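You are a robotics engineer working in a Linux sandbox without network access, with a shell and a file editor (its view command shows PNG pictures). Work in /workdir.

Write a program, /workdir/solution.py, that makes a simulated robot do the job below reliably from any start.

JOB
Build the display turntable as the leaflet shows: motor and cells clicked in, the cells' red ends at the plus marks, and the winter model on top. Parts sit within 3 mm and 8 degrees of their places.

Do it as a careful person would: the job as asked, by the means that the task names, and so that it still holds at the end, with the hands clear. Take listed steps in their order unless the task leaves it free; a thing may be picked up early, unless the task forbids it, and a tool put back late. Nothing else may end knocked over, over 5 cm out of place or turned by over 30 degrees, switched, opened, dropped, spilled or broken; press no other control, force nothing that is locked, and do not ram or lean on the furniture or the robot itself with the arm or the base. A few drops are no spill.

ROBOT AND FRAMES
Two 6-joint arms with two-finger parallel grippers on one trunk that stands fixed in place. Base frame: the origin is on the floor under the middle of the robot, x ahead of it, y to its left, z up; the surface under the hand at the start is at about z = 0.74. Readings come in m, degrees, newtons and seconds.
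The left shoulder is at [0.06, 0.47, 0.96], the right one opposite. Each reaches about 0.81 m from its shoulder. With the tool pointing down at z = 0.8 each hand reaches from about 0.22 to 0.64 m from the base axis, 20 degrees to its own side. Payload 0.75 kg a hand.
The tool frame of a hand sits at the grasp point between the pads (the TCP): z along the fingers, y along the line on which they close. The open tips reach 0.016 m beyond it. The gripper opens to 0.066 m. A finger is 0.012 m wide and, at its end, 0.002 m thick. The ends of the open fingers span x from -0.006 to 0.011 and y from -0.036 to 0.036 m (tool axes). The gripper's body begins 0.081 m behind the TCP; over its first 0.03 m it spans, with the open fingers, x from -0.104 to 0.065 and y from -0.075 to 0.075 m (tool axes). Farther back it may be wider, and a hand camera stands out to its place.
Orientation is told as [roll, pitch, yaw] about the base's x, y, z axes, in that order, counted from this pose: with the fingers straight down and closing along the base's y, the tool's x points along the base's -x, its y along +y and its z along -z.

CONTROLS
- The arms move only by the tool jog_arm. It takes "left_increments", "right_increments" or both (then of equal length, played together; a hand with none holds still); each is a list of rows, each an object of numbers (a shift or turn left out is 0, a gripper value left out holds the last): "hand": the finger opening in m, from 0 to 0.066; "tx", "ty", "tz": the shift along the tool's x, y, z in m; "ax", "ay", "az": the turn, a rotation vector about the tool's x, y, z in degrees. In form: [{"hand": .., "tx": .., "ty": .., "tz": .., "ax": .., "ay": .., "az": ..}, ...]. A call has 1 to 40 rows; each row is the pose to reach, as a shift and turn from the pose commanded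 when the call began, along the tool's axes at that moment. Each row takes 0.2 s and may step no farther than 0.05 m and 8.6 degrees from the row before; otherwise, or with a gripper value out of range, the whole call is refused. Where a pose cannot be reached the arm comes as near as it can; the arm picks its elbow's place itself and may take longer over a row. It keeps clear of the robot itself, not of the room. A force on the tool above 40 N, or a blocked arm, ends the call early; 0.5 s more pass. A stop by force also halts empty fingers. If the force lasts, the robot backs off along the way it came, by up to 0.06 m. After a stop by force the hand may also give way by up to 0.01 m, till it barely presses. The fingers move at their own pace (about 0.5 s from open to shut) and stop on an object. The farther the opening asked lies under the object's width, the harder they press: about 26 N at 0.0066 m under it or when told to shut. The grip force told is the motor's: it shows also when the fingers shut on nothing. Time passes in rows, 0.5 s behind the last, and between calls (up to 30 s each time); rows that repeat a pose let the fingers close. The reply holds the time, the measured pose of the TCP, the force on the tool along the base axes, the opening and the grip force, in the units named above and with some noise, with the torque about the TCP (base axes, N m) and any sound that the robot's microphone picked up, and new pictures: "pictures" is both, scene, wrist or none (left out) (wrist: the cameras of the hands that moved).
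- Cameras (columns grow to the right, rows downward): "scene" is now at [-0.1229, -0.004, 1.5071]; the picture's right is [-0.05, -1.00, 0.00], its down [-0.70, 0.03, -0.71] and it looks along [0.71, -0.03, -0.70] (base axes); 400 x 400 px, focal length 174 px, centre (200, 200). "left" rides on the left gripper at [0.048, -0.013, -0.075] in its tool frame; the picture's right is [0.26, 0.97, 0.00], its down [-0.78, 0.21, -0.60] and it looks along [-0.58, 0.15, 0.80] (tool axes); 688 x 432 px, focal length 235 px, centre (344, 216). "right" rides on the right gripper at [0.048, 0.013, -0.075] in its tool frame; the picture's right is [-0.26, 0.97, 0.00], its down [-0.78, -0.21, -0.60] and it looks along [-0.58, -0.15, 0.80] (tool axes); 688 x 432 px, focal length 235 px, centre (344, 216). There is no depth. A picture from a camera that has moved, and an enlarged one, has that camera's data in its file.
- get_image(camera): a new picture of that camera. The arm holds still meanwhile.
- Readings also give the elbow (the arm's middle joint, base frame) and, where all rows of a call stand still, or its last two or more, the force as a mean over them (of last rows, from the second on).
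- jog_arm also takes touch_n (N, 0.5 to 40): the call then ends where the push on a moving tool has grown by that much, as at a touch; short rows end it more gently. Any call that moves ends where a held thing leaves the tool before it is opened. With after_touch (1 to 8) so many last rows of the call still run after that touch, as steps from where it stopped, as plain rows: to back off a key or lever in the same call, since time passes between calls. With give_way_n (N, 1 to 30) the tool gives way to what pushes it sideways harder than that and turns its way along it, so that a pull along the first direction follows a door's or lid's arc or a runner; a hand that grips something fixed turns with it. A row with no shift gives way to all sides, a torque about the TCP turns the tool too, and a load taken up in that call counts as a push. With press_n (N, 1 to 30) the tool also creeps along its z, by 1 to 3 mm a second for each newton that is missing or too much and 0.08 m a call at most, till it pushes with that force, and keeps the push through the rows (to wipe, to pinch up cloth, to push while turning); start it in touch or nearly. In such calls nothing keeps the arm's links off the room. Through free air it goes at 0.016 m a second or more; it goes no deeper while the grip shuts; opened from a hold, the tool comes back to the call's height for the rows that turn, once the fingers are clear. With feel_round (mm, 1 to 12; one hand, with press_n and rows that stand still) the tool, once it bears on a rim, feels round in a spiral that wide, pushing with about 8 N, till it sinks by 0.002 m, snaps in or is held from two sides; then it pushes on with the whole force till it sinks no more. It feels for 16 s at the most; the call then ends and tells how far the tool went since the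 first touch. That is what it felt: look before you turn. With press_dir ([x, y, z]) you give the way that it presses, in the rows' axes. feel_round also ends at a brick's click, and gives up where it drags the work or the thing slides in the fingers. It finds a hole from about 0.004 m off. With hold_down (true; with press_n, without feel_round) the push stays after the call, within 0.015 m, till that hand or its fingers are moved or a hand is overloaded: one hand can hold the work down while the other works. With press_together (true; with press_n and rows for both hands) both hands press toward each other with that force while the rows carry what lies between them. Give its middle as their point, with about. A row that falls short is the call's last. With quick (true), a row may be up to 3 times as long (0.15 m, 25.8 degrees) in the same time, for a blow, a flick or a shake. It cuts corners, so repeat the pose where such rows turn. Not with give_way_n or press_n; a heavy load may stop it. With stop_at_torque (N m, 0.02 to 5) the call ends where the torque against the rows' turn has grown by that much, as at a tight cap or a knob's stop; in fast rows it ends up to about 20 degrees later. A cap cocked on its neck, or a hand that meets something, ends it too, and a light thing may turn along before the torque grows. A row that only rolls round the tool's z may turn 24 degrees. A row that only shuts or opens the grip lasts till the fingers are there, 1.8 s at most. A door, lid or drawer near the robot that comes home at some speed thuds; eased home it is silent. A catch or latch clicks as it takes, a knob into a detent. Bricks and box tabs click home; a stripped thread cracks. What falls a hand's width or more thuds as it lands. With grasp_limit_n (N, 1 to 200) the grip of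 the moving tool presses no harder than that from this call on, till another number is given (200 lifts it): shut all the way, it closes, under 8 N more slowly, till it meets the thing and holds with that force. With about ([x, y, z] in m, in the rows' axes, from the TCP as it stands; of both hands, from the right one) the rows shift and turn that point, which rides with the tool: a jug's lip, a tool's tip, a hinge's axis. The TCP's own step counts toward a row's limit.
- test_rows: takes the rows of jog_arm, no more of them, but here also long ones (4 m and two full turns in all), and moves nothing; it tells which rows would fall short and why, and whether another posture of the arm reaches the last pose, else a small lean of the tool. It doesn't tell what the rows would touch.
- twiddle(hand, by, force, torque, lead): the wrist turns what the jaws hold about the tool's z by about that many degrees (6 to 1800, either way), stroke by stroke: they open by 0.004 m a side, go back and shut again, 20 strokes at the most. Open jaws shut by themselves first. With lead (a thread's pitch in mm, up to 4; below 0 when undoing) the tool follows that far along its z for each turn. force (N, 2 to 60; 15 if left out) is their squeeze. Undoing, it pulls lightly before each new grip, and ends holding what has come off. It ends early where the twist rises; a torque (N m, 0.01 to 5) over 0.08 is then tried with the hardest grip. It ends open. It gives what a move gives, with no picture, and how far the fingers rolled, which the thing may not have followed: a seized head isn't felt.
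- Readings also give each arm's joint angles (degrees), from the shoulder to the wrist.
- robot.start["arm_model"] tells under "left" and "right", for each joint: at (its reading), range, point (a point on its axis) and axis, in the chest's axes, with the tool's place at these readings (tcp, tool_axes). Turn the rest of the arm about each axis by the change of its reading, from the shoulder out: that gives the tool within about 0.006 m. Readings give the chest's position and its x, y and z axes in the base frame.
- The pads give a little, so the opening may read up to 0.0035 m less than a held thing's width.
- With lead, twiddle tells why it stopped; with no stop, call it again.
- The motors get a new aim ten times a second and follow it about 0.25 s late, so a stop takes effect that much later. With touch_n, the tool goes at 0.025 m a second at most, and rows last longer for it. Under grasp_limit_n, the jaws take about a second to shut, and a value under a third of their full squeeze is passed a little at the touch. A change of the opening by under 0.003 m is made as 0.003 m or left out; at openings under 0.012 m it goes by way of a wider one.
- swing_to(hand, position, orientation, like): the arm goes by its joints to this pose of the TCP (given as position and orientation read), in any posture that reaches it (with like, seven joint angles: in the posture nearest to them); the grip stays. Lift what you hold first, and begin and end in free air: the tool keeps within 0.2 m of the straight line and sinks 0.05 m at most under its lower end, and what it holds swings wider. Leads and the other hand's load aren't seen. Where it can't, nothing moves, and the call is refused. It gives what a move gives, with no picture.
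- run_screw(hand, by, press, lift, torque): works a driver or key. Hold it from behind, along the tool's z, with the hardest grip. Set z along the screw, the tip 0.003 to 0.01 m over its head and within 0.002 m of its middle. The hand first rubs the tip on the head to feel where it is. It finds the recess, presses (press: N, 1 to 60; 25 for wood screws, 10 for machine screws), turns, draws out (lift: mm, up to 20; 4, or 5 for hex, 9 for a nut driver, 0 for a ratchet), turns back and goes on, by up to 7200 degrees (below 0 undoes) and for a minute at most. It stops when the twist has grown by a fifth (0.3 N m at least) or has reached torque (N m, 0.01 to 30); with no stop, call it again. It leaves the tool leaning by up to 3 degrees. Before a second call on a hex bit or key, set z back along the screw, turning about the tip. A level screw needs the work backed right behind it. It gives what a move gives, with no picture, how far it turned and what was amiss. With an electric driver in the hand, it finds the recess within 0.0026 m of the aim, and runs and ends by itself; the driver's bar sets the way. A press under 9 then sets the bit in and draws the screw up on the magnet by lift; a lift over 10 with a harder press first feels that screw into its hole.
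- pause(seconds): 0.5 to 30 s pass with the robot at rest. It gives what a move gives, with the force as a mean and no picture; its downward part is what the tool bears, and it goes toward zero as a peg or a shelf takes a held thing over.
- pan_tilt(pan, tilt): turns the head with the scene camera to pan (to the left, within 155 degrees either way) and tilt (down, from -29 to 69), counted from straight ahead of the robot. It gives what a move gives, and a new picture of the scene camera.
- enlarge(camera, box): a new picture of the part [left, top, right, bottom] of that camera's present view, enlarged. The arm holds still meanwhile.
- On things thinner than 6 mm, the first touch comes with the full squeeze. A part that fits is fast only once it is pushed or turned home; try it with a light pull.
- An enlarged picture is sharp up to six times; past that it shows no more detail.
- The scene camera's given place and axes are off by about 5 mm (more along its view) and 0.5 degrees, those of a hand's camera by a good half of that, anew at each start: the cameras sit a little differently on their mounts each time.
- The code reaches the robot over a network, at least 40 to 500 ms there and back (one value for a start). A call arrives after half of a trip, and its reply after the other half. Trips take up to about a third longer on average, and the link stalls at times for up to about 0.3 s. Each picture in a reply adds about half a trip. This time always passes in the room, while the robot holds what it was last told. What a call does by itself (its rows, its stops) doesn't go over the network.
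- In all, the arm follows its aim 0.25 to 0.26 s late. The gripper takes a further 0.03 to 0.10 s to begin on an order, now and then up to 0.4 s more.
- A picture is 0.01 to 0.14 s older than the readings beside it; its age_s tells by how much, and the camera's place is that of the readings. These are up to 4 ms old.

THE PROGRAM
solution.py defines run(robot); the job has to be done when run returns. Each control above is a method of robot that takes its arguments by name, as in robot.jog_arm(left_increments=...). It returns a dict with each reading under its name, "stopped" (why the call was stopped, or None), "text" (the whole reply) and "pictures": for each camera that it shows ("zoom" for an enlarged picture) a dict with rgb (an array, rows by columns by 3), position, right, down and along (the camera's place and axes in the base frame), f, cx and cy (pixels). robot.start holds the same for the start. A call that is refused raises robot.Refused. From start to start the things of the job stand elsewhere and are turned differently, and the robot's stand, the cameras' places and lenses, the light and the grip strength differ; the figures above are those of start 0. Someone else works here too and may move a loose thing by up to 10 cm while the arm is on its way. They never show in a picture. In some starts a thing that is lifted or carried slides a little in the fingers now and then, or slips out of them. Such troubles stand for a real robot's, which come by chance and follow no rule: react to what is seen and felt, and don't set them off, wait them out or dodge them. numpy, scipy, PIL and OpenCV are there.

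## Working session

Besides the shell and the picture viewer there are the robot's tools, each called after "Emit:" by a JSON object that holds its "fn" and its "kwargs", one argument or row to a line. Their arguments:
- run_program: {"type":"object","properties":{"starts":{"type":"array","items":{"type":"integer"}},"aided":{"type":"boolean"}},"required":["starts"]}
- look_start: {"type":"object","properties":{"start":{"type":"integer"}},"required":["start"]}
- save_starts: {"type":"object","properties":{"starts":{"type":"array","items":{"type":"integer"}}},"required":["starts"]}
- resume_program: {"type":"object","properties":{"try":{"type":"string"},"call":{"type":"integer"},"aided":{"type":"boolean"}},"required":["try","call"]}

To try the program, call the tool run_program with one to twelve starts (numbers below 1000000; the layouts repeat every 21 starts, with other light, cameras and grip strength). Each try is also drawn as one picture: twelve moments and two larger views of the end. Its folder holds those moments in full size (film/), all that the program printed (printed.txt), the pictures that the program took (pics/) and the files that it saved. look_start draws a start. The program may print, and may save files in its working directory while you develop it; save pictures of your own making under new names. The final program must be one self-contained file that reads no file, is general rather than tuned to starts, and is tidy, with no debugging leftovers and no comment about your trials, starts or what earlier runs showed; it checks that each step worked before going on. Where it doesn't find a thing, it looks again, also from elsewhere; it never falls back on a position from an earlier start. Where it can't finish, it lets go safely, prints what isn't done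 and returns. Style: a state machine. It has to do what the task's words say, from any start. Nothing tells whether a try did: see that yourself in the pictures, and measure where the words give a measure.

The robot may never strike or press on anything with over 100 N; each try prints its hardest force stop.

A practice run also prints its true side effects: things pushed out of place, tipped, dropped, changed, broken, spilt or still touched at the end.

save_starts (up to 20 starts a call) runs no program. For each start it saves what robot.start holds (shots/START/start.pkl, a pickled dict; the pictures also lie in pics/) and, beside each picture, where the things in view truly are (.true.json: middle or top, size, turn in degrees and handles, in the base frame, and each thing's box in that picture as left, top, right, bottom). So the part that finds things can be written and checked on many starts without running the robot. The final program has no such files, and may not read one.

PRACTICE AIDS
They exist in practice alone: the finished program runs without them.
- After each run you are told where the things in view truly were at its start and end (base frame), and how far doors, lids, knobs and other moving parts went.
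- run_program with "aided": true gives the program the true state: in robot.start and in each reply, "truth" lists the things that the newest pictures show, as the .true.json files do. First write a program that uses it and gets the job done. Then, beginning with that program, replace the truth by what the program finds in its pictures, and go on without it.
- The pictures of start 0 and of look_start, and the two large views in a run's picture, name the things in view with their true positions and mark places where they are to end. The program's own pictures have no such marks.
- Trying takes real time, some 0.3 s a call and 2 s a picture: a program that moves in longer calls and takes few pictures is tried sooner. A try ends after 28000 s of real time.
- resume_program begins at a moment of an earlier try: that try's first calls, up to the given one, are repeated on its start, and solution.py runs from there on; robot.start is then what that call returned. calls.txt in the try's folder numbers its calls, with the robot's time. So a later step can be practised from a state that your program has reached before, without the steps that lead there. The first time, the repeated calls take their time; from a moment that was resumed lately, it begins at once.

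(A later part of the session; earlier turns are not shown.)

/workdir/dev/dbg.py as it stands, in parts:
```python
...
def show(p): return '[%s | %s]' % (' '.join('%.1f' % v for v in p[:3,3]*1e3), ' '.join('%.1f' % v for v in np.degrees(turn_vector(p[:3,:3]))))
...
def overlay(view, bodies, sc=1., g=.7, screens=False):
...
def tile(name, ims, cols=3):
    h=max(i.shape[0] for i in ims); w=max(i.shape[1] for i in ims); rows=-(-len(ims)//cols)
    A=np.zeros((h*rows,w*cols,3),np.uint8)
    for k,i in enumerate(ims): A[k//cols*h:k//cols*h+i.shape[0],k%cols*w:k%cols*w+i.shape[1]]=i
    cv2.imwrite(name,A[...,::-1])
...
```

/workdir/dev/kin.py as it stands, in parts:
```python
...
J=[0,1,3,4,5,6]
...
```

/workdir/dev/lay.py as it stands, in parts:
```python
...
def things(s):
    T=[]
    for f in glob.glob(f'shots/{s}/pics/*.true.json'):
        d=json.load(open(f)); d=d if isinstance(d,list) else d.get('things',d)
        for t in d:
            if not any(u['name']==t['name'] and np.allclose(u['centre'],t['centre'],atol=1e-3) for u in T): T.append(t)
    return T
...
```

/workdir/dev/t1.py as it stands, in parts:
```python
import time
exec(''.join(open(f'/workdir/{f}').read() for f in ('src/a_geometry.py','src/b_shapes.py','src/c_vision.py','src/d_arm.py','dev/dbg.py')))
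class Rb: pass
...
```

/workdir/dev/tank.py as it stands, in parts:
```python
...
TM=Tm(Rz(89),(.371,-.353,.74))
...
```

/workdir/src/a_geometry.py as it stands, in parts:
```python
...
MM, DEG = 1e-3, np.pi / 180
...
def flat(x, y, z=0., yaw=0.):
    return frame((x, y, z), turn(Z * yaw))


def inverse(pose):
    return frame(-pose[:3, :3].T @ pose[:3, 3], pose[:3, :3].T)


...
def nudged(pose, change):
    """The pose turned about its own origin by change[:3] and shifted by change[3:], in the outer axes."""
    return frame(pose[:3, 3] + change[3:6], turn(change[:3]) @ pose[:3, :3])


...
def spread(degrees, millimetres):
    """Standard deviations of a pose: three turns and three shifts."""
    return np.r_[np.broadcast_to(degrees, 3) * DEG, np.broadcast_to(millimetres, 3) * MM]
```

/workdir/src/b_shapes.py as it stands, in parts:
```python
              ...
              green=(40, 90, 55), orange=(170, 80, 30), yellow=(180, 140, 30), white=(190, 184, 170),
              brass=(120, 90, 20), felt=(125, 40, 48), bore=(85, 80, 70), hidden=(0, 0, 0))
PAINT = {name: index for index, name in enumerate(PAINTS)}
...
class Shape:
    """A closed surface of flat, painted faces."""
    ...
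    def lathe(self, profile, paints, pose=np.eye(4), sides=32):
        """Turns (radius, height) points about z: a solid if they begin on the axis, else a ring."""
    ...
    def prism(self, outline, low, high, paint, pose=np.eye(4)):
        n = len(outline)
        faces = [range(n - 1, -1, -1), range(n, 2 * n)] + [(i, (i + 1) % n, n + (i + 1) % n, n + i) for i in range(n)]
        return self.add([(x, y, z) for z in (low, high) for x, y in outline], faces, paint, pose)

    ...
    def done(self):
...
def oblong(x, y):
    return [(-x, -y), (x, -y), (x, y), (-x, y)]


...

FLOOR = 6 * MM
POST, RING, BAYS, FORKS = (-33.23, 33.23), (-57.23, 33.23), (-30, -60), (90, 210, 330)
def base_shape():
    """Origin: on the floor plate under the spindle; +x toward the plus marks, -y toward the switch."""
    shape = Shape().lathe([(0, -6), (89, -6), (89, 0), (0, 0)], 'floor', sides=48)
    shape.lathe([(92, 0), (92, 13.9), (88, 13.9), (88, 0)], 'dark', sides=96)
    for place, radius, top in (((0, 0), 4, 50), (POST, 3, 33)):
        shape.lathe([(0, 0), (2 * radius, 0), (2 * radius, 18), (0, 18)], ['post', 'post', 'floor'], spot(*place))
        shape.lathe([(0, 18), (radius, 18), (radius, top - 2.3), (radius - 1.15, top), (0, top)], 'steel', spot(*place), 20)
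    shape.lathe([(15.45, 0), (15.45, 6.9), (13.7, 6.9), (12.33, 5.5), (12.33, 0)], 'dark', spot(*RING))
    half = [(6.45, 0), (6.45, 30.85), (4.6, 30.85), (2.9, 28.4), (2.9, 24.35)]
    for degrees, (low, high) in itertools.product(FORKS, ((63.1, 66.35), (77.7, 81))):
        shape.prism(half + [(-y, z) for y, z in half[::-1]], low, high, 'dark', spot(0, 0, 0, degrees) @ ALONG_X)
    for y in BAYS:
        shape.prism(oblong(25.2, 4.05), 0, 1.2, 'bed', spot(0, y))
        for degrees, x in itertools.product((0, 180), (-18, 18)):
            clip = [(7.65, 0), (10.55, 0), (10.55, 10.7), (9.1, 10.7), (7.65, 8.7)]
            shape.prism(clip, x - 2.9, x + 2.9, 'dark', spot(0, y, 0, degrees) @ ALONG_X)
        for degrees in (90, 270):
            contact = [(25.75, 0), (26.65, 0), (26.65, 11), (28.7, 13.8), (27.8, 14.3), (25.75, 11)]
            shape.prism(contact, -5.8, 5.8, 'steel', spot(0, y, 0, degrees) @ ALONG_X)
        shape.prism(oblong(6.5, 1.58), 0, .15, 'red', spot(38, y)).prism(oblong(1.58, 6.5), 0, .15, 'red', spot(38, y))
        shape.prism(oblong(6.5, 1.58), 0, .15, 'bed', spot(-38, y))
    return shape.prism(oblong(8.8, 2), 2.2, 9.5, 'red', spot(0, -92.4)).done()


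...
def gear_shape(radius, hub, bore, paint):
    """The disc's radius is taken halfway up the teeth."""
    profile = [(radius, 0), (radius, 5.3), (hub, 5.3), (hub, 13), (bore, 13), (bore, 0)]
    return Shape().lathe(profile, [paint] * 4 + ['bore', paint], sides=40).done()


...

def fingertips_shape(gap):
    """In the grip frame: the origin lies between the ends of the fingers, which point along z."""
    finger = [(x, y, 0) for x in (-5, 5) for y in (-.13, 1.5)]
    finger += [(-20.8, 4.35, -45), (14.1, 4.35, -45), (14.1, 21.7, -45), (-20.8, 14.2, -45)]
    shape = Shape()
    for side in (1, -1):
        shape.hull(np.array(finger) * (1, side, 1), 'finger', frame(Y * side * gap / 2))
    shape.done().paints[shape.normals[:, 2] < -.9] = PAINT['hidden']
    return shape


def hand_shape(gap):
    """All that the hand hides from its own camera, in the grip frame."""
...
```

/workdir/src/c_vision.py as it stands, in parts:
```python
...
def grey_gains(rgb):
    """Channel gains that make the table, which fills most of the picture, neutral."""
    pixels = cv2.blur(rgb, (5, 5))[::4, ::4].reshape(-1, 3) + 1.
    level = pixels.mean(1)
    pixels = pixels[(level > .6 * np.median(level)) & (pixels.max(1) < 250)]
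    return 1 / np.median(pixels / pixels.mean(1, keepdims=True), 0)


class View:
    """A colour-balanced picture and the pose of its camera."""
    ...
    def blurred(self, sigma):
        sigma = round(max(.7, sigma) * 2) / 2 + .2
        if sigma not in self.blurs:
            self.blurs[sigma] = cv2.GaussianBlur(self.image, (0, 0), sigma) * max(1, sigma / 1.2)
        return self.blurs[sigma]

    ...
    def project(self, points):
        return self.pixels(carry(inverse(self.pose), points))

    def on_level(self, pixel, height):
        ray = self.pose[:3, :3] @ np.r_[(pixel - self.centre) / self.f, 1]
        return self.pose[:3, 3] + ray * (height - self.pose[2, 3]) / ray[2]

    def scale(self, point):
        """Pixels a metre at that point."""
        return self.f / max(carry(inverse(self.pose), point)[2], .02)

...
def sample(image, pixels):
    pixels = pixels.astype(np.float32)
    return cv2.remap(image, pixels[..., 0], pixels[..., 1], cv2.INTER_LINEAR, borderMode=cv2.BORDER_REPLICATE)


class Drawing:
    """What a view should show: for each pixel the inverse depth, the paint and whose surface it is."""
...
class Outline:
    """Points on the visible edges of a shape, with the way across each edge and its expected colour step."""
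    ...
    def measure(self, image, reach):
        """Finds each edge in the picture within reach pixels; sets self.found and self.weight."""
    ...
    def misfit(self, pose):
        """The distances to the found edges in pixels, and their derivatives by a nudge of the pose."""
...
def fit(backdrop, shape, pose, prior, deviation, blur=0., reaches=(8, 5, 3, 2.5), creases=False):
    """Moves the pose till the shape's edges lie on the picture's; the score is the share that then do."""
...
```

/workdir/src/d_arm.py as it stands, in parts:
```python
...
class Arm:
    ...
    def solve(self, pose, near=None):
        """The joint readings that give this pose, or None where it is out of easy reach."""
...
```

View /tmp/m.png

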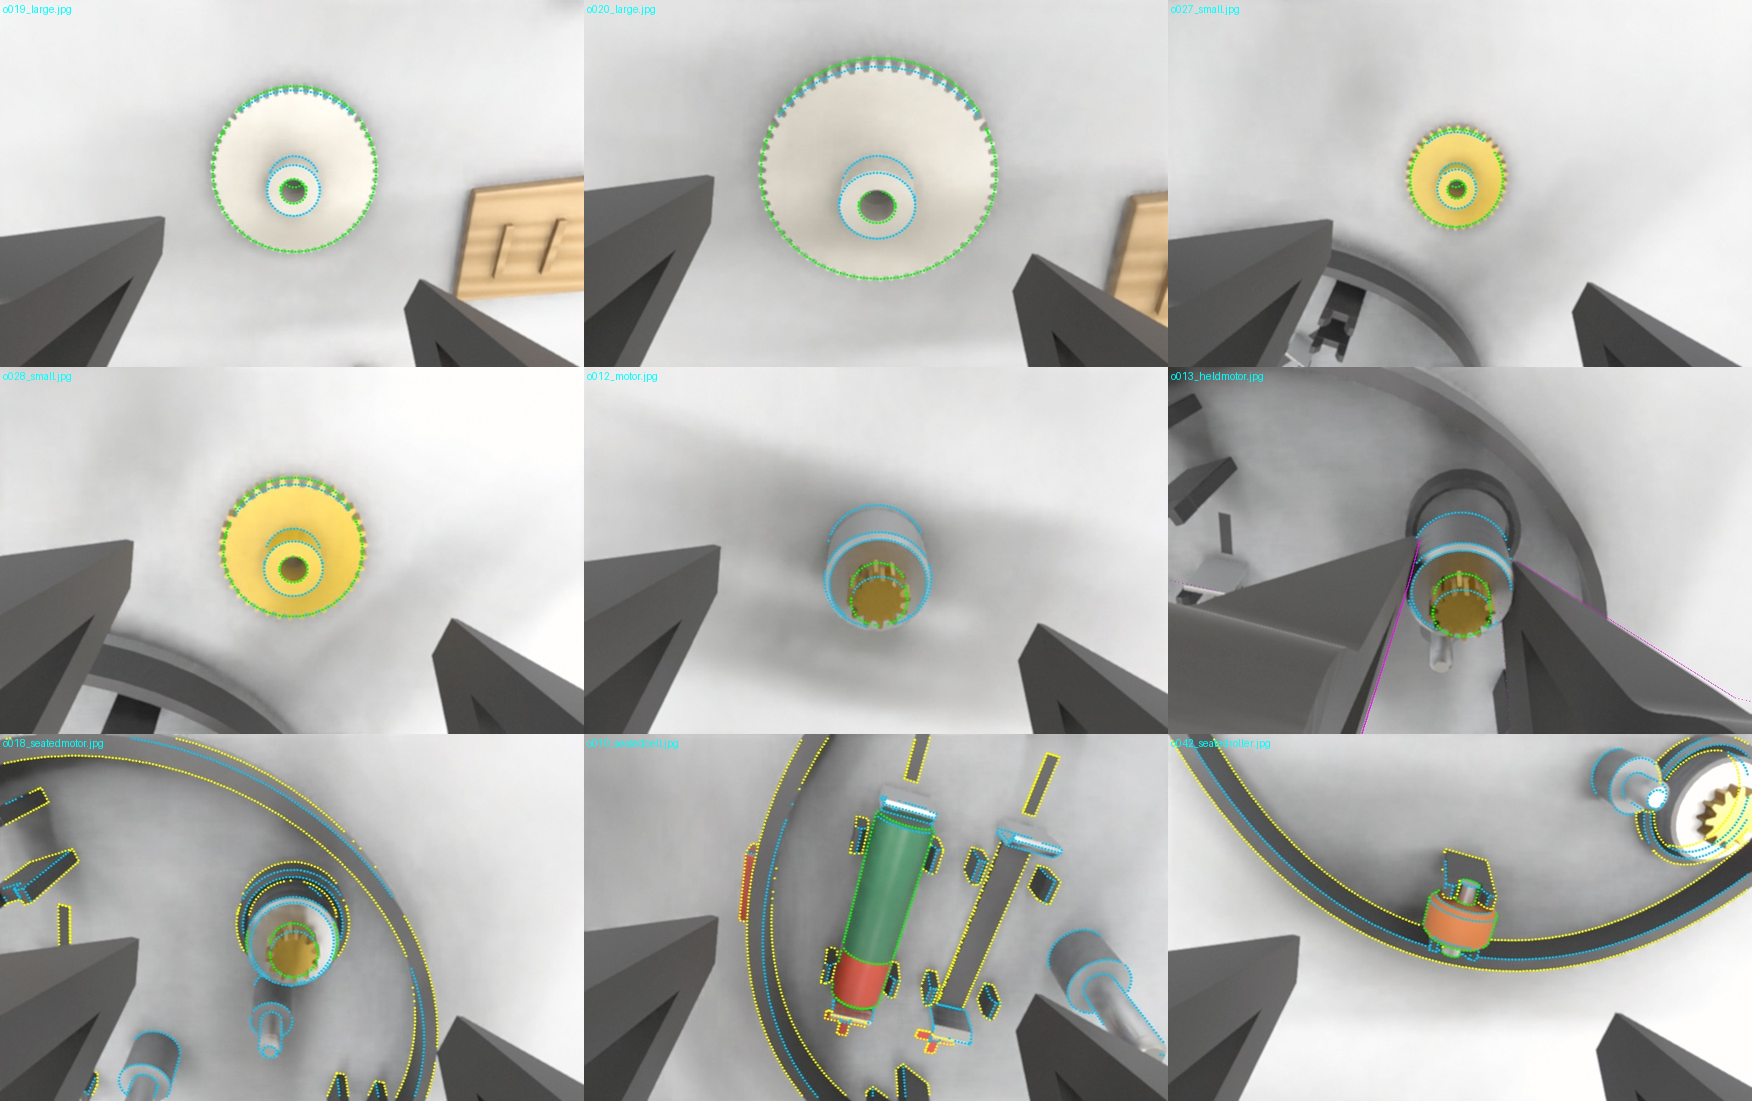

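```bash
cd /workdir; python3 - <<'E'
import sys; sys.path.insert(0,'dev')
from lay import *
from collections import defaultdict
D=defaultdict(lambda:defaultdict(list))
for s in range(20):
    for t in things(s): D[t['name']][tuple(t['size'])+(round(t['centre'][2],3),)].append(s)
for k,v in D.items():
    if 'fuel' not in k and 'aerial' not in k: print(k,{a:sorted(set(b)) for a,b in v.items()})
print([t for t in things(4) if 'gear' in t['name']])
E
```

```text
turntable base {(0.184, 0.186, 0.056, 0.768): [0, 1, 2, 3, 4, 5, 6, 7, 8, 9, 10, 11, 12, 13, 14, 15, 16, 17, 18, 19]}
small gear {(0.034, 0.034, 0.013, 0.746): [0, 1, 2, 3, 4, 5, 6, 7, 8, 9, 10, 11, 12, 13, 14, 15, 16, 17, 18, 19]}
large gear {(0.056, 0.056, 0.013, 0.746): [0, 1, 2, 3, 4, 5, 6, 7, 8, 9, 10, 11, 12, 13, 14, 15, 16, 17, 18, 19]}
orange roller {(0.019, 0.018, 0.018, 0.749): [0, 1, 3, 4, 5, 6, 7, 8, 9, 10, 11, 12, 13, 14, 15, 16, 17, 18, 19]}
turntable platter {(0.182, 0.182, 0.037, 0.758): [0, 1, 2, 3, 4, 5, 6, 7, 8, 9, 10, 11, 12, 13, 14, 15, 16, 17, 18, 19]}
mounted winter model {(0.05, 0.134, 0.052, 0.766): [0, 1, 2, 3, 4, 5, 6, 7, 8, 9, 10, 11, 12, 13, 14, 15, 16, 17, 18, 19]}
small motor {(0.024, 0.024, 0.024, 0.752): [0, 1, 3, 4, 5, 6, 7, 8, 9, 10, 11, 12, 13, 14, 15, 16, 17, 18, 19]}
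green cell {(0.05, 0.014, 0.014, 0.747): [0, 1, 2, 3, 4, 5, 6, 7, 8, 9, 10, 11, 12, 13, 14, 16, 17, 18, 19], (0.05, 0.014, 0.014, 0.751): [1, 18], (0.05, 0.014, 0.014, 0.75): [4], (0.05, 0.014, 0.014, 0.752): [6]}
cell rest {(0.1, 0.064, 0.01, 0.745): [0, 1, 3, 4, 5, 6, 7, 8, 9, 10, 11, 12, 13, 14, 16, 17, 18, 19]}
roller rest {(0.13, 0.05, 0.009, 0.744): [0, 1, 3, 4, 5, 6, 7, 8, 9, 10, 11, 12, 17, 19]}
turret shell {(0.064, 0.05, 0.024, 0.752): [2, 15]}
model tool chest {(0.019, 0.041, 0.016, 0.748): [2, 15]}
model gun {(0.114, 0.024, 0.012, 0.746): [2, 15]}
armoured car chassis {(0.2, 0.054, 0.021, 0.772): [2, 15]}
turntable leaflet {(0.42, 0.193, 0.265, 0.873): [6, 14]}
[{'name': 'small gear', 'centre': [0.308, 0.149, 0.746], 'size': [0.034, 0.034, 0.013], 'yaw': 175.0, 'tilt': 0, 'foot_top_z': [0.74, 0.753], 'box': [170, 251, 177, 258]}, {'name': 'large gear', 'centre': [0.569, 0.156, 0.746], 'size': [0.056, 0.056, 0.013], 'yaw': -113.0, 'tilt': 0, 'foot_top_z': [0.74, 0.753], 'box': [173, 214, 182, 221]}]
```

```bash
cd /workdir; cat > dev/lv.py <<'E'
import sys,glob; sys.path.insert(0,'/workdir')
exec(''.join(open(f).read() for f in sorted(glob.glob('/workdir/src/[a-d]_*.py'))+['/workdir/dev/dbg.py']))
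def loadview(pat,gap=.066):
    im,f,c,pose,bodies,screens=pickle.load(open(sorted(glob.glob(pat))[0],'rb'))
    v=View(dict(rgb=im,f=f,cx=c[0]+.5,cy=c[1]+.5),pose,np.ones(3)); v.screens=[(hand_shape(gap),p) for p in screens]
    return v,bodies
def rect(v,c,z,half,res):
    g=np.arange(-half,half+1e-9,res); A,B=np.meshgrid(g,g); P=np.dstack([c[0]+A,c[1]-B,0*A+z])
    return sample(v.image,v.project(P))
E
python3 - <<'E'
exec(open('dev/lv.py').read())
ims=[]
for n in ('019','020','027','028'):
    v,b=loadview('runs/016_start4/v%s*'%n); print(show(v.pose),show(b[0]),v.f)
    c=v.on_level(v.project(b[0][:3,3]+Z*.0053),.7453)
    im=rect(v,c,.7453,.035,.00016).astype(np.uint8).copy()
    for r in (6.5,8.5,15,17,26,28): cv2.circle(im,(219,219),int(r/.16),(255,0,0),1)
    ims.append(im)
tile('/tmp/m.png',ims,4)
E
grep -A3 "===== large" runs/016_start4/printed.txt | cut -c1-150; grep "base left" runs/016_start4/printed.txt | tail -22
```

```text
[510.6 166.9 884.5 | 107.8 95.0 33.7] [563.6 157.3 747.3 | -0.4 0.2 -113.0] 469.2
[505.3 166.5 857.0 | 107.6 94.3 34.2] [562.6 157.6 746.4 | -1.2 0.8 -113.0] 586.5
[274.4 184.5 892.5 | 135.6 48.9 16.5] [304.1 150.8 745.9 | -1.2 1.5 175.0] 469.2
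[270.5 187.4 862.7 | 136.2 49.5 16.4] [302.8 152.6 747.7 | -0.6 0.7 175.0] 586.5
===== large 228
  locate large 0.43 0.89 223 mm[-5.39 1.34 7.31] deg[-0.0 0.4 -0.0]
  locate large 0.59 0.85 299 mm[-0.98 0.27 -0.89] deg[0.0 0.8 -0.0]
    down 13 calls mm[0.16 -0.77 1.39] deg[0.2 0.4 0.1] lag [ 0.07 -2.22  0.08 -0.19 -0.2  -0.25] F [ 8.6 -4.1 -1.6] gap 0.0289 left joints allow a tur
  base left 0.73 0.95 764 mm[1.49 -0.31 0.06] deg[0.3 -0.1 0.0] surprise 1.1
  base left 0.72 0.97 794 mm[0.46 0.75 0.06] deg[0.1 -0.1 0.0] surprise 1.4
  base left 0.76 0.97 511 mm[0.78 0.65 -0.10] deg[-0.3 -0.2 0.1] surprise 1.8
  base left 0.74 0.97 867 mm[-0.18 0.74 -0.28] deg[0.2 0.1 0.1] surprise 1.4
  base left 0.73 0.94 785 mm[0.81 0.50 -0.01] deg[0.2 -0.1 0.1] surprise 2.4
  base left 0.75 0.98 766 mm[0.27 0.23 0.15] deg[0.1 -0.1 0.1] surprise 1.5
  base left 0.69 0.94 962 mm[0.08 -0.67 0.12] deg[0.1 -0.0 0.4] surprise 3.1
  base left 0.59 0.87 552 mm[-0.30 -0.48 0.75] deg[-0.1 0.0 0.4] surprise 3.0
  base left 0.59 0.89 546 mm[-0.28 -0.29 0.36] deg[-0.0 -0.1 0.3] surprise 2.2
  base left 0.66 0.90 618 mm[-0.46 -0.31 0.19] deg[-0.1 -0.0 0.2] surprise 1.7
  base left 0.74 0.97 720 mm[0.34 0.23 -0.48] deg[0.2 0.0 0.2] surprise 2.1
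  base left 0.72 0.96 738 mm[0.05 -0.07 -0.21] deg[0.1 0.0 0.1] surprise 1.1
  base left 0.72 0.94 760 mm[0.02 -0.38 0.05] deg[0.1 -0.0 0.1] surprise 1.1
  base left 0.74 0.93 552 mm[-0.13 0.00 0.31] deg[0.2 -0.1 0.0] surprise 1.4
  base left 0.74 0.94 556 mm[-0.16 -0.08 0.26] deg[0.3 -0.0 -0.0] surprise 1.4
  base left 0.72 0.94 664 mm[-0.22 -0.24 -0.01] deg[0.0 0.1 -0.0] surprise 0.9
  base left 0.78 0.94 461 mm[0.49 0.32 -0.38] deg[0.1 0.1 0.3] surprise 1.6
  base left 0.79 0.94 444 mm[0.25 -0.01 -0.54] deg[0.3 0.1 0.4] surprise 1.4
  base left 0.79 0.93 474 mm[0.27 -0.48 0.14] deg[0.1 0.3 0.1] surprise 1.5
  base left 0.78 0.97 607 mm[0.32 -0.87 -0.37] deg[0.3 -0.1 -0.1] surprise 2.3
  base left 0.77 0.95 612 mm[0.11 -0.38 -0.17] deg[0.2 -0.1 -0.0] surprise 1.4
  base left 0.78 0.96 581 mm[-0.14 -0.45 -0.00] deg[0.5 -0.1 -0.0] surprise 1.7
```

View /tmp/m.png

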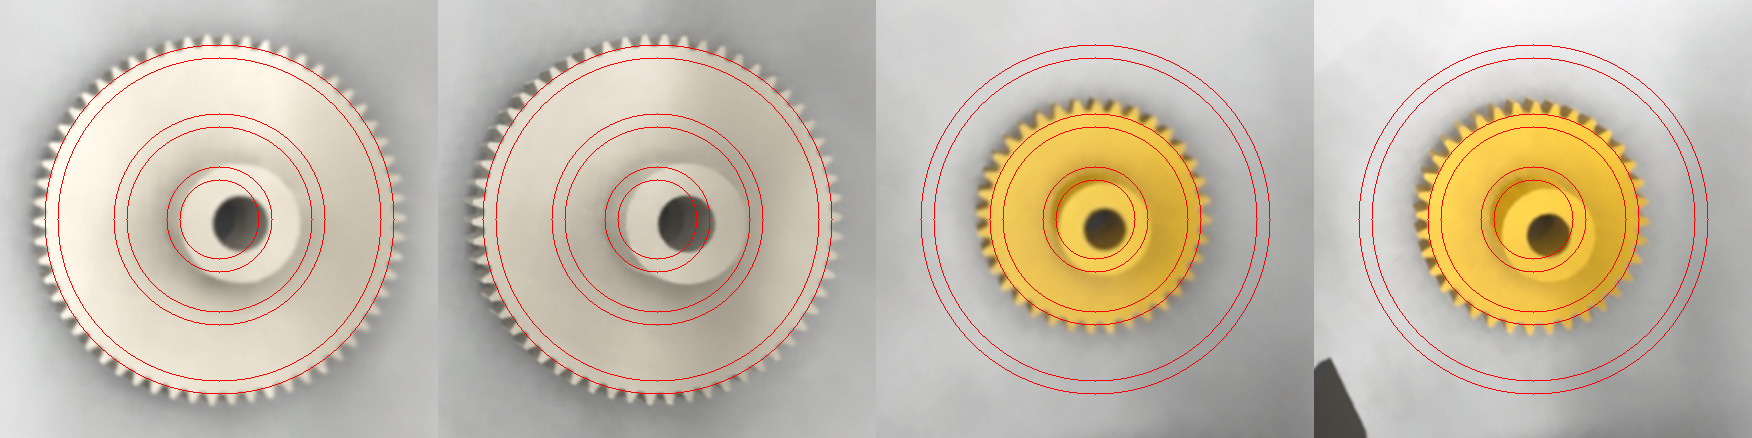

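```bash
cd /workdir; python3 - <<'E'
import pickle
log=pickle.load(open('runs/016_start4/log.pkl','rb'))
last={}
for i,(n,k,r) in enumerate(log):
    for t in r.get('truth',[]):
        if t['name'] in('small motor','turntable base') or t['name'] in ('green cell','orange roller') and t['centre'][1]<.1:
            key=(t['name']); v=(t['centre'],t['yaw'],t['tilt'],t['foot_top_z'],{a:b for a,b in t.items() if a not in('name','centre','yaw','tilt','foot_top_z','box','size')})
            if v not in last.setdefault(key,[]): print(i,n,key,*v); last[key].append(v)
E
ls pics start0 start0/pics | head -40
```

```text
0 swing_to turntable base [0.468, -0.015, 0.768] -93.0 0 [0.74, 0.796] {}
0 swing_to small motor [0.433, 0.155, 0.752] -20.0 0 [0.74, 0.764] {}
64 jog_arm turntable base [0.463, -0.021, 0.768] -93.0 0 [0.74, 0.796] {}
65 jog_arm turntable base [0.317, 0.013, 0.775] -104.0 1 [0.745, 0.804] {}
66 jog_arm turntable base [0.32, 0.012, 0.768] -105.0 0 [0.74, 0.796] {}
68 jog_arm turntable base [0.32, 0.013, 0.768] -105.0 0 [0.74, 0.796] {}
69 jog_arm turntable base [0.321, 0.014, 0.768] -105.0 0 [0.74, 0.796] {}
93 jog_arm green cell [0.263, 0.028, 0.855] -106.0 0 [0.848, 0.863] {}
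94 jog_arm green cell [0.263, 0.03, 0.782] -105.0 0 [0.775, 0.79] {}
95 enlarge green cell [0.263, 0.03, 0.782] -105.0 0 [0.775, 0.789] {}
97 jog_arm green cell [0.264, 0.03, 0.772] -105.0 0 [0.765, 0.78] {}
98 jog_arm green cell [0.265, 0.028, 0.771] -105.0 1 [0.763, 0.779] {}
99 jog_arm green cell [0.264, 0.029, 0.773] -105.0 0 [0.765, 0.78] {}
100 jog_arm green cell [0.265, 0.029, 0.773] -105.0 1 [0.766, 0.781] {}
101 jog_arm green cell [0.265, 0.028, 0.773] -105.0 1 [0.766, 0.781] {}
102 jog_arm green cell [0.264, 0.028, 0.774] -105.0 1 [0.766, 0.781] {}
105 jog_arm green cell [0.265, 0.029, 0.769] -105.0 0 [0.762, 0.776] {}
106 jog_arm green cell [0.265, 0.028, 0.765] -105.0 1 [0.758, 0.773] {}
107 jog_arm turntable base [0.321, 0.013, 0.768] -104.0 0 [0.74, 0.796] {}
107 jog_arm green cell [0.265, 0.028, 0.762] -105.0 2 [0.754, 0.77] {}
109 jog_arm green cell [0.264, 0.028, 0.759] -105.0 1 [0.751, 0.767] {}
110 jog_arm green cell [0.264, 0.028, 0.758] -105.0 1 [0.75, 0.766] {}
113 jog_arm green cell [0.264, 0.028, 0.757] -105.0 0 [0.75, 0.764] {}
118 jog_arm green cell [0.264, 0.028, 0.757] -105.0 1 [0.75, 0.764] {}
120 jog_arm green cell [0.264, 0.028, 0.757] -105.0 1 [0.75, 0.765] {}
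140 jog_arm small motor [0.434, 0.154, 0.77] -20.0 0 [0.758, 0.783] {}
141 jog_arm small motor [0.429, 0.158, 0.853] -20.0 0 [0.841, 0.865] {}
142 jog_arm small motor [0.367, 0.059, 0.853] -125.0 4 [0.84, 0.866] {}
143 jog_arm small motor [0.367, 0.061, 0.779] -124.0 4 [0.766, 0.792] {}
144 enlarge small motor [0.367, 0.06, 0.778] -124.0 4 [0.765, 0.791] {}
145 get_image small motor [0.367, 0.061, 0.778] -124.0 4 [0.765, 0.791] {}
146 jog_arm small motor [0.368, 0.062, 0.771] -124.0 3 [0.758, 0.784] {}
147 jog_arm small motor [0.37, 0.059, 0.77] -124.0 3 [0.757, 0.783] {}
148 jog_arm small motor [0.368, 0.062, 0.771] -124.0 3 [0.758, 0.783] {}
149 jog_arm small motor [0.368, 0.061, 0.772] -124.0 3 [0.759, 0.785] {}
150 jog_arm small motor [0.368, 0.061, 0.773] -124.0 3 [0.76, 0.785] {}
152 get_image small motor [0.368, 0.06, 0.773] -124.0 3 [0.76, 0.785] {}
153 jog_arm small motor [0.368, 0.062, 0.767] -123.0 4 [0.754, 0.78] {}
154 jog_arm small motor [0.369, 0.061, 0.764] -123.0 4 [0.751, 0.777] {}
155 jog_arm small motor [0.369, 0.061, 0.762] -123.0 4 [0.749, 0.775] {}
156 jog_arm small motor [0.369, 0.061, 0.762] -123.0 4 [0.749, 0.774] {}
157 jog_arm small motor [0.369, 0.061, 0.761] -123.0 4 [0.749, 0.774] {}
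159 jog_arm small motor [0.369, 0.06, 0.761] -123.0 4 [0.749, 0.774] {}
160 jog_arm small motor [0.369, 0.06, 0.761] -123.0 3 [0.749, 0.774] {}
161 jog_arm small motor [0.369, 0.061, 0.761] -124.0 3 [0.749, 0.774] {}
163 jog_arm small motor [0.369, 0.061, 0.761] -125.0 2 [0.748, 0.774] {}
165 jog_arm small motor [0.369, 0.061, 0.761] -125.0 2 [0.749, 0.774] {}
167 jog_arm small motor [0.368, 0.06, 0.761] -125.0 0 [0.749, 0.773] {}
213 jog_arm green cell [0.264, 0.028, 0.757] -105.0 2 [0.75, 0.765] {}
286 jog_arm orange roller [0.391, -0.007, 0.857] 166.0 1 [0.848, 0.867] {}
287 jog_arm orange roller [0.391, -0.005, 0.795] 166.0 0 [0.786, 0.805] {}
288 enlarge orange roller [0.391, -0.005, 0.795] 166.0 0 [0.786, 0.804] {}
290 jog_arm orange roller [0.393, -0.005, 0.787] 166.0 1 [0.778, 0.796] {}
291 jog_arm orange roller [0.392, -0.005, 0.786] 166.0 1 [0.777, 0.795] {}
292 enlarge orange roller [0.392, -0.004, 0.786] 166.0 1 [0.777, 0.795] {}
293 get_image orange roller [0.393, -0.004, 0.785] 166.0 1 [0.776, 0.794] {}
294 jog_arm orange roller [0.393, -0.005, 0.784] 166.0 2 [0.775, 0.793] {}
294 jog_arm small motor [0.369, 0.06, 0.761] -125.0 0 [0.749, 0.773] {}
295 jog_arm orange roller [0.391, -0.005, 0.778] 166.0 2 [0.769, 0.787] {}
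296 jog_arm orange roller [0.392, -0.005, 0.775] 166.0 1 [0.766, 0.784] {}
297 jog_arm orange roller [0.393, -0.005, 0.775] 166.0 1 [0.766, 0.784] {}
299 jog_arm orange roller [0.393, -0.005, 0.775] 166.0 2 [0.766, 0.784] {}
301 jog_arm orange roller [0.393, -0.006, 0.775] 166.0 2 [0.766, 0.784] {}
303 jog_arm orange roller [0.393, -0.005, 0.775] 166.0 9 [0.765, 0.785] {}
324 jog_arm orange roller [0.269, -0.039, 0.856] -135.0 1 [0.847, 0.865] {}
325 jog_arm orange roller [0.272, -0.038, 0.796] -135.0 0 [0.787, 0.805] {}
327 get_image orange roller [0.272, -0.038, 0.796] -135.0 0 [0.786, 0.805] {}
328 jog_arm orange roller [0.271, -0.037, 0.784] -134.0 1 [0.774, 0.793] {}
329 jog_arm orange roller [0.273, -0.042, 0.789] -134.0 2 [0.779, 0.798] {}
330 jog_arm orange roller [0.274, -0.039, 0.789] -134.0 1 [0.78, 0.798] {}
331 jog_arm orange roller [0.271, -0.038, 0.785] -135.0 1 [0.776, 0.794] {}
332 jog_arm orange roller [0.272, -0.039, 0.785] -135.0 1 [0.776, 0.794] {}
333 jog_arm orange roller [0.273, -0.04, 0.785] -135.0 1 [0.776, 0.794] {}
334 jog_arm orange roller [0.272, -0.037, 0.782] -134.0 1 [0.772, 0.791] {}
335 jog_arm orange roller [0.272, -0.041, 0.789] -134.0 2 [0.779, 0.798] {}
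336 jog_arm orange roller [0.273, -0.04, 0.789] -135.0 1 [0.78, 0.798] {}
337 jog_arm orange roller [0.272, -0.039, 0.787] -134.0 1 [0.778, 0.796] {}
340 jog_arm orange roller [0.271, -0.037, 0.783] -135.0 1 [0.774, 0.792] {}
341 jog_arm orange roller [0.273, -0.038, 0.781] -134.0 1 [0.771, 0.79] {}
342 jog_arm orange roller [0.272, -0.04, 0.78] -134.0 1 [0.771, 0.79] {}
343 jog_arm orange roller [0.272, -0.039, 0.777] -134.0 1 [0.768, 0.787] {}
344 jog_arm orange roller [0.272, -0.039, 0.775] -134.0 1 [0.766, 0.784] {}
347 jog_arm green cell [0.264, 0.027, 0.757] -105.0 2 [0.75, 0.765] {}
348 jog_arm orange roller [0.272, -0.039, 0.775] -134.0 0 [0.766, 0.784] {}
351 jog_arm orange roller [0.272, -0.039, 0.775] -134.0 9 [0.765, 0.785] {}
pics:
id.png

start0:
pics

start0/pics:
000_left.json
000_left.png
000_right.json
000_right.png
000_scene.json
000_scene.png
```

```bash
cd /workdir; cat dev/tank.py; cat dev/e6.py | head -30
```

```text
import sys; sys.path.insert(0,'/workdir/dev')
from fitgen import *
from kin import Kin,rpy2R,J
st=pickle.load(open('/workdir/shots/4/start.pkl','rb')); K=Kin(st['arm_model']['right'],np.array([0,0,.96]))
dq=np.radians([-1.11,0.07,0.09,2.73,0.39,-0.91]); X=dT(np.r_[np.radians([.2,.24,.15]),np.array([-.26,-3.54,-2.13])*1e-3])
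log=pickle.load(open('/workdir/runs/009_start4/log.pkl','rb')); V=[]
for n,k,r,c in log:
    if 'left_position' in r: last=r
    if n=='enlarge':
        pic=r['pictures']['zoom']; q=np.radians(last['right_joint angles'])[J]
        pic['T']=Tm(*K.fk(q+dq)[::-1])@inv(Tm(*K.fk(q)[::-1]))@camT(pic)@X; V.append(pic)
TM=Tm(Rz(89),(.371,-.353,.74))
def rect(pic,P):
    uv=proj(pic,app(inv(pic['T'])@TM,P*1e-3)).astype(np.float32)
    return cv2.remap(pic['rgb'],uv[...,0],uv[...,1],cv2.INTER_CUBIC)
if __name__=='__main__':
    xs=np.arange(-35,35,.25); ys=np.arange(-75,75,.25); Y,X_=np.meshgrid(ys,xs)
    zs=np.arange(15,58,.5); C=[]
    for z in zs:
        I=np.array([rect(V[i],np.dstack([X_,Y,0*Y+z])).mean(2) for i in (0,1,2,3,4,5)],np.float32)
        I=np.array([i-cv2.GaussianBlur(i,(0,0),6) for i in I]); 
        num=cv2.GaussianBlur(I.mean(0)**2,(0,0),6); den=cv2.GaussianBlur((I**2).mean(0),(0,0),6)+1
        C.append(num/den)
    C=np.array(C); Z=zs[C.argmax(0)]
    print(np.round(Z[20:-20:12,30:-10:20]).astype(int))
    ims=[]
    for z in (37,50):
        I=np.mean([rect(V[i],np.dstack([X_,Y,0*Y+z])) for i in (0,1)],0); I=np.clip((I-60)*1.8,0,255).astype(np.uint8); I=cv2.resize(I,None,fx=2.5,fy=2.5,interpolation=cv2.INTER_CUBIC)
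        for y in range(-70,71,10): cv2.putText(I,str(y),(int((y+75)*10)-10,15),0,.5,(255,0,0)); cv2.line(I,(int((y+75)*10),20),(int((y+75)*10),60),(255,0,0))
        for x in range(-30,31,10): cv2.putText(I,str(x),(0,int((x+35)*10)+5),0,.5,(255,0,0)); cv2.line(I,(30,int((x+35)*10)),(70,int((x+35)*10)),(255,0,0))
        ims.append(I)
    save('/tmp/m.png',ims,1)
def look(b,h,P,az,el,dist,flip,z=(2.5,)):
    d=np.array([np.cos(np.radians(az))*np.cos(np.radians(el)),np.sin(np.radians(az))*np.cos(np.radians(el)),-np.sin(np.radians(el))])
    y=np.array([-np.sin(np.radians(az)),np.cos(np.radians(az)),0])*(-1 if flip else 1); x=np.cross(y,d)
    R=np.c_[x,y,d]@rv([0,np.radians(9),0])
    p=np.array(P)-dist*d-R@[.048,.013,-.075]
    try: b.swing(h,p+[0,0,.02],R)
    except b.r.Refused as e: print('refused',az,el,flip); return
    r=b.call('get_image',camera=h); pic=r['pictures'][h]
    for k in z: b.zoom_at(h,pic,P,k)
def run(robot):
    b=Bot(robot)
    b.swing('left',[0.28,0.5,1.05],rpy2R([0,0,0]))
    M=[.371,-.353,.766]; P=[.577,-.265,.76]
    for az,el,dist,flip in ((20,89,.24,0),(90,89,.24,0),(20,50,.22,0),(80,55,.22,0),(-50,55,.22,0),(180,70,.22,0),(90,25,.25,0),(-70,25,.25,0),(50,20,.22,0),(-110,25,.25,0),(90,15,.27,0),(-90,15,.27,0)):
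        b.swing('right',[0.33,-0.35,1.0],rpy2R([0,0,0]))
        look(b,'right',M,az,el,dist,flip,(2.2,))
    for az,el,dist,flip in ((20,80,.27,0),(20,50,.27,0),(-30,45,.27,0),(-40,25,.3,0)):
        b.swing('right',[0.33,-0.3,1.0],rpy2R([0,0,0]))
        look(b,'right',P,az,el,dist,flip,(2,5))
    b.save()
```

```bash
cd /workdir; python3 dev/tank.py; python3 - <<'E'
import sys; sys.path.insert(0,'dev')
from tank import *
im=cv2.imread('/tmp/m.png'); im=cv2.resize(im,None,fx=.6,fy=.6,interpolation=cv2.INTER_AREA)
side=np.vstack([cv2.resize(V[i]['rgb'][...,::-1],None,fx=.97,fy=.97) for i in (6,7)])
h=min(len(im),len(side)); cv2.imwrite('/tmp/m.png',np.hstack([im[:h],side[:h]]))
E
```

```text
[[58 28 50 50 36 43 19 24 29 29 30 24 28 20 17 30 21 20 29 27 31 30 30 30 27 48 24 22]
 [56 44 18 26 56 21 22 34 34 36 34 24 36 24 26 26 24 26 26 27 25 24 26 24 24 26 24 21]
 [58 52 44 51 56 21 18 33 34 36 38 38 39 40 40 34 46 36 40 40 40 38 40 39 40 40 40 24]
 [58 16 20 27 56 22 19 32 34 36 38 38 39 40 40 38 40 40 40 40 39 39 40 39 39 40 40 36]
 [18 15 20 17 16 24 32 32 34 36 38 38 39 39 39 39 39 40 40 40 38 38 39 39 40 40 40 36]
 [19 15 15 24 16 22 31 34 35 36 38 39 39 39 39 50 50 50 50 50 50 39 39 39 39 36 36 38]
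 [24 19 15 15 20 22 32 33 35 36 38 40 40 41 38 50 50 50 50 50 50 21 40 40 34 22 22 38]
 [26 56 30 26 21 28 33 34 34 36 39 40 40 38 50 52 32 52 52 52 52 51 40 40 30 22 34 17]
 [34 46 46 36 21 33 18 34 34 38 40 25 46 50 48 52 52 52 50 52 52 51 41 40 34 26 26 17]
 [46 45 45 46 46 46 46 32 36 38 39 47 48 50 16 24 52 51 57 42 50 51 40 40 22 22 22 34]
 [46 46 46 46 46 46 47 46 46 47 46 46 48 50 34 52 51 50 52 50 50 51 40 40 22 22 22 20]
 [46 46 46 46 46 46 46 33 46 36 38 46 48 52 50 50 50 50 52 50 50 51 40 40 19 22 22 20]
 [36 37 36 35 20 47 20 19 46 39 42 39 48 50 52 51 38 51 52 52 50 51 40 40 22 22 19 17]
 [19 34 34 32 20 36 30 18 36 39 38 39 58 50 52 52 32 52 50 52 52 41 40 40 22 22 22 17]
 [18 30 20 26 17 18 30 34 35 37 38 39 40 40 51 52 52 51 50 52 52 42 40 40 26 26 16 22]
 [24 21 58 58 16 18 34 34 35 36 38 39 39 40 51 50 49 50 49 42 40 20 39 40 22 22 22 20]
 [24 19 57 57 15 26 34 34 36 37 38 39 39 39 39 40 39 49 49 40 40 39 39 39 39 36 40 36]
 [47 20 56 56 20 28 34 34 36 36 38 38 39 39 38 40 39 48 49 40 39 39 39 39 39 40 40 36]
 [46 53 54 54 15 15 20 35 36 36 38 38 38 39 38 40 39 39 40 40 38 39 39 40 40 40 40 35]
 [45 52 52 52 15 15 20 24 36 24 38 28 28 39 28 28 38 23 23 28 28 40 38 38 40 39 40 16]]
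```

View /tmp/m.png

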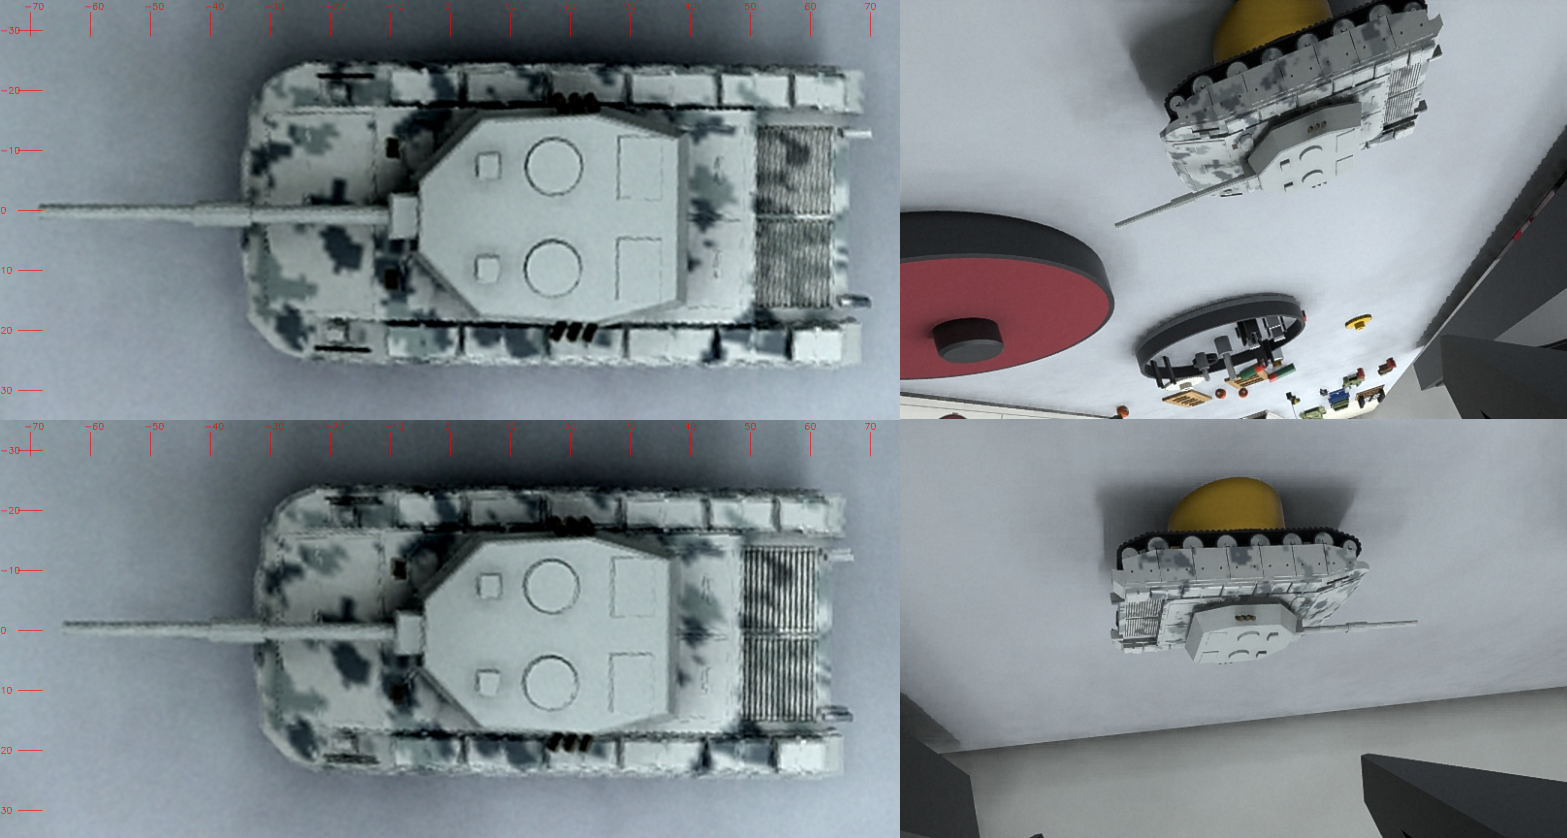

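```bash
cd /workdir; python3 - <<'E'
p='src/b_shapes.py'; s=open(p).read()
s=s.replace("FLOOR = 6 * MM","FLOOR = 8 * MM").replace("[(0, -6), (89, -6), (89, 0), (0, 0)]","[(0, -8), (89, -8), (89, 0), (0, 0)]")
s=s.replace("bore=(85, 80, 70), hidden","bore=(85, 80, 70), winter=(150, 150, 150), hidden")
s=s.replace("def fingertips_shape(gap):",'''def model_shape():
    """Origin: under the middle of the mount; the gun points along -y."""
    shape = Shape().lathe([(0, 0), (24, 0), (24, 20), (0, 20)], 'yellow').prism(oblong(23.5, 46), 20, 26, 'dark')
    hull = [(25, -40, 26), (25, 49, 26), (25, 49, 39.5), (25, -25, 39.5), (25, -40, 36), (15, -50, 33), (15, -50, 26)]
    turret = [(16, -11, 39.5), (7, -22, 39.5), (16, 22, 39.5), (14.5, -10, 51), (6, -21, 51), (14.5, 20, 51)]
    for piece in (hull, turret, [(1.5, y, z) for y in (-83, -21) for z in (44.5, 47)]):
        shape.hull(piece + [(-x, y, z) for x, y, z in piece], 'winter')
    return shape.done()


def fingertips_shape(gap):''')
open(p,'w').write(s)
E
cat > /tmp/a.py <<'E'
import sys; sys.path.insert(0,'/workdir/dev')
import tank
exec(open('/workdir/dev/lv.py').read())
V=[View(p,p['T'],grey_gains(tank.V[0]['rgb'])) for p in tank.V]
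M0=tank.TM@flat(0,.017)
def joint(shape,pose,views,dev,blur=0,back=lambda v:[]):
    for reach in (10,6,4,3):
        O=[Outline(Drawing(v,back(v)),shape,pose) for v in views]
        for o in O: o.measure(o.view.blurred(blur*o.view.scale(pose[:3,3])),reach)
        for _ in range(4):
            r=[o.misfit(pose) for o in O]; m=np.concatenate([a for a,b in r]); J=np.vstack([b for a,b in r]); w=np.concatenate([o.weight for o in O])/(1+(4*m/reach)**2)
            pose=nudged(pose,-np.linalg.solve(J.T@(J*w[:,None])+np.diag(1/dev**2),J.T@(w*m)))
    return pose,np.sum(w)/len(w)
if __name__=='__main__':
  for r in (22,23,24,25):
    sh=Shape().lathe([(0,0),(r,0),(r,20),(0,20)],'yellow').done(); occ=Shape().prism(oblong(26,50),18,40,'hidden').done()
    p,q=joint(sh,M0,V[6:12],spread(.001,[5,5,.001]),back=lambda v:[(occ,M0)]); print(r,show(inverse(tank.TM)@p),q)
  tile('/tmp/m.png',[overlay(V[i],[(model_shape(),M0)],1.,.9) for i in (0,2,6,7,10,11)],3)
  for ns,name,rs,hubs in ((('019','020'),'white',(28.4,28.7,29,29.3),(9,4.3)),(('027','028'),'yellow',(17.5,17.8,18.1,18.4),(7,3.2))):
    for r in rs:
        out=[]
        for n in ns:
            v,b=loadview('/workdir/runs/016_start4/v%s*'%n); c=v.on_level(v.project(b[0][:3,3]+Z*.0053),.7453); g=flat(c[0],c[1],.74)
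            for blur in (.7,1.):
                f=fit(Drawing(v,[]),gear_shape(r,*hubs,name),g,g,spread(.01,[5,5,5]),blur*MM); out.append('%.2f %s'%(f.score,show(f.pose).split('|')[0]))
        print(name,r,*out)
E
python3 /tmp/a.py
```

```text
22 [4.3 17.2 -0.0 | 0.0 0.0 0.0] 0.21531028132232077
23 [3.4 15.9 -0.0 | 0.0 0.0 0.0] 0.2564585866505252
24 [2.3 16.1 -0.0 | 0.0 0.0 0.0] 0.30111792077117366
25 [1.1 16.7 -0.0 | 0.0 0.0 0.0] 0.34207019347701517
white 28.4 0.91 [565.6 156.9 742.3  0.94 [565.7 156.9 742.2  0.85 [565.0 157.2 741.9  0.90 [565.5 157.2 741.2 
white 28.7 0.92 [566.2 156.8 740.9  0.95 [566.2 156.8 740.7  0.85 [565.6 157.1 740.7  0.91 [566.2 157.1 740.1 
white 29 0.91 [566.7 156.7 739.5  0.95 [566.8 156.7 739.4  0.88 [566.3 157.0 739.6  0.91 [566.8 157.0 738.9 
white 29.3 0.92 [567.3 156.6 738.1  0.96 [567.4 156.6 737.8  0.85 [566.9 156.9 738.5  0.90 [567.4 156.9 737.8 
yellow 17.5 0.88 [305.2 149.7 740.2  0.96 [305.3 149.6 739.8  0.85 [305.2 150.1 739.8  0.96 [305.4 149.8 739.2 
yellow 17.8 0.90 [305.7 149.2 737.9  0.97 [305.8 148.9 737.2  0.83 [305.6 149.7 738.3  0.95 [306.0 149.2 737.2 
yellow 18.1 0.86 [306.2 148.6 735.5  0.96 [306.2 148.5 735.2  0.82 [306.3 148.9 736.1  0.95 [306.6 148.6 735.1 
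yellow 18.4 0.90 [306.6 148.1 733.3  0.96 [306.8 147.8 732.5  0.86 [306.9 148.3 734.2  0.97 [307.2 148.0 733.2 
```

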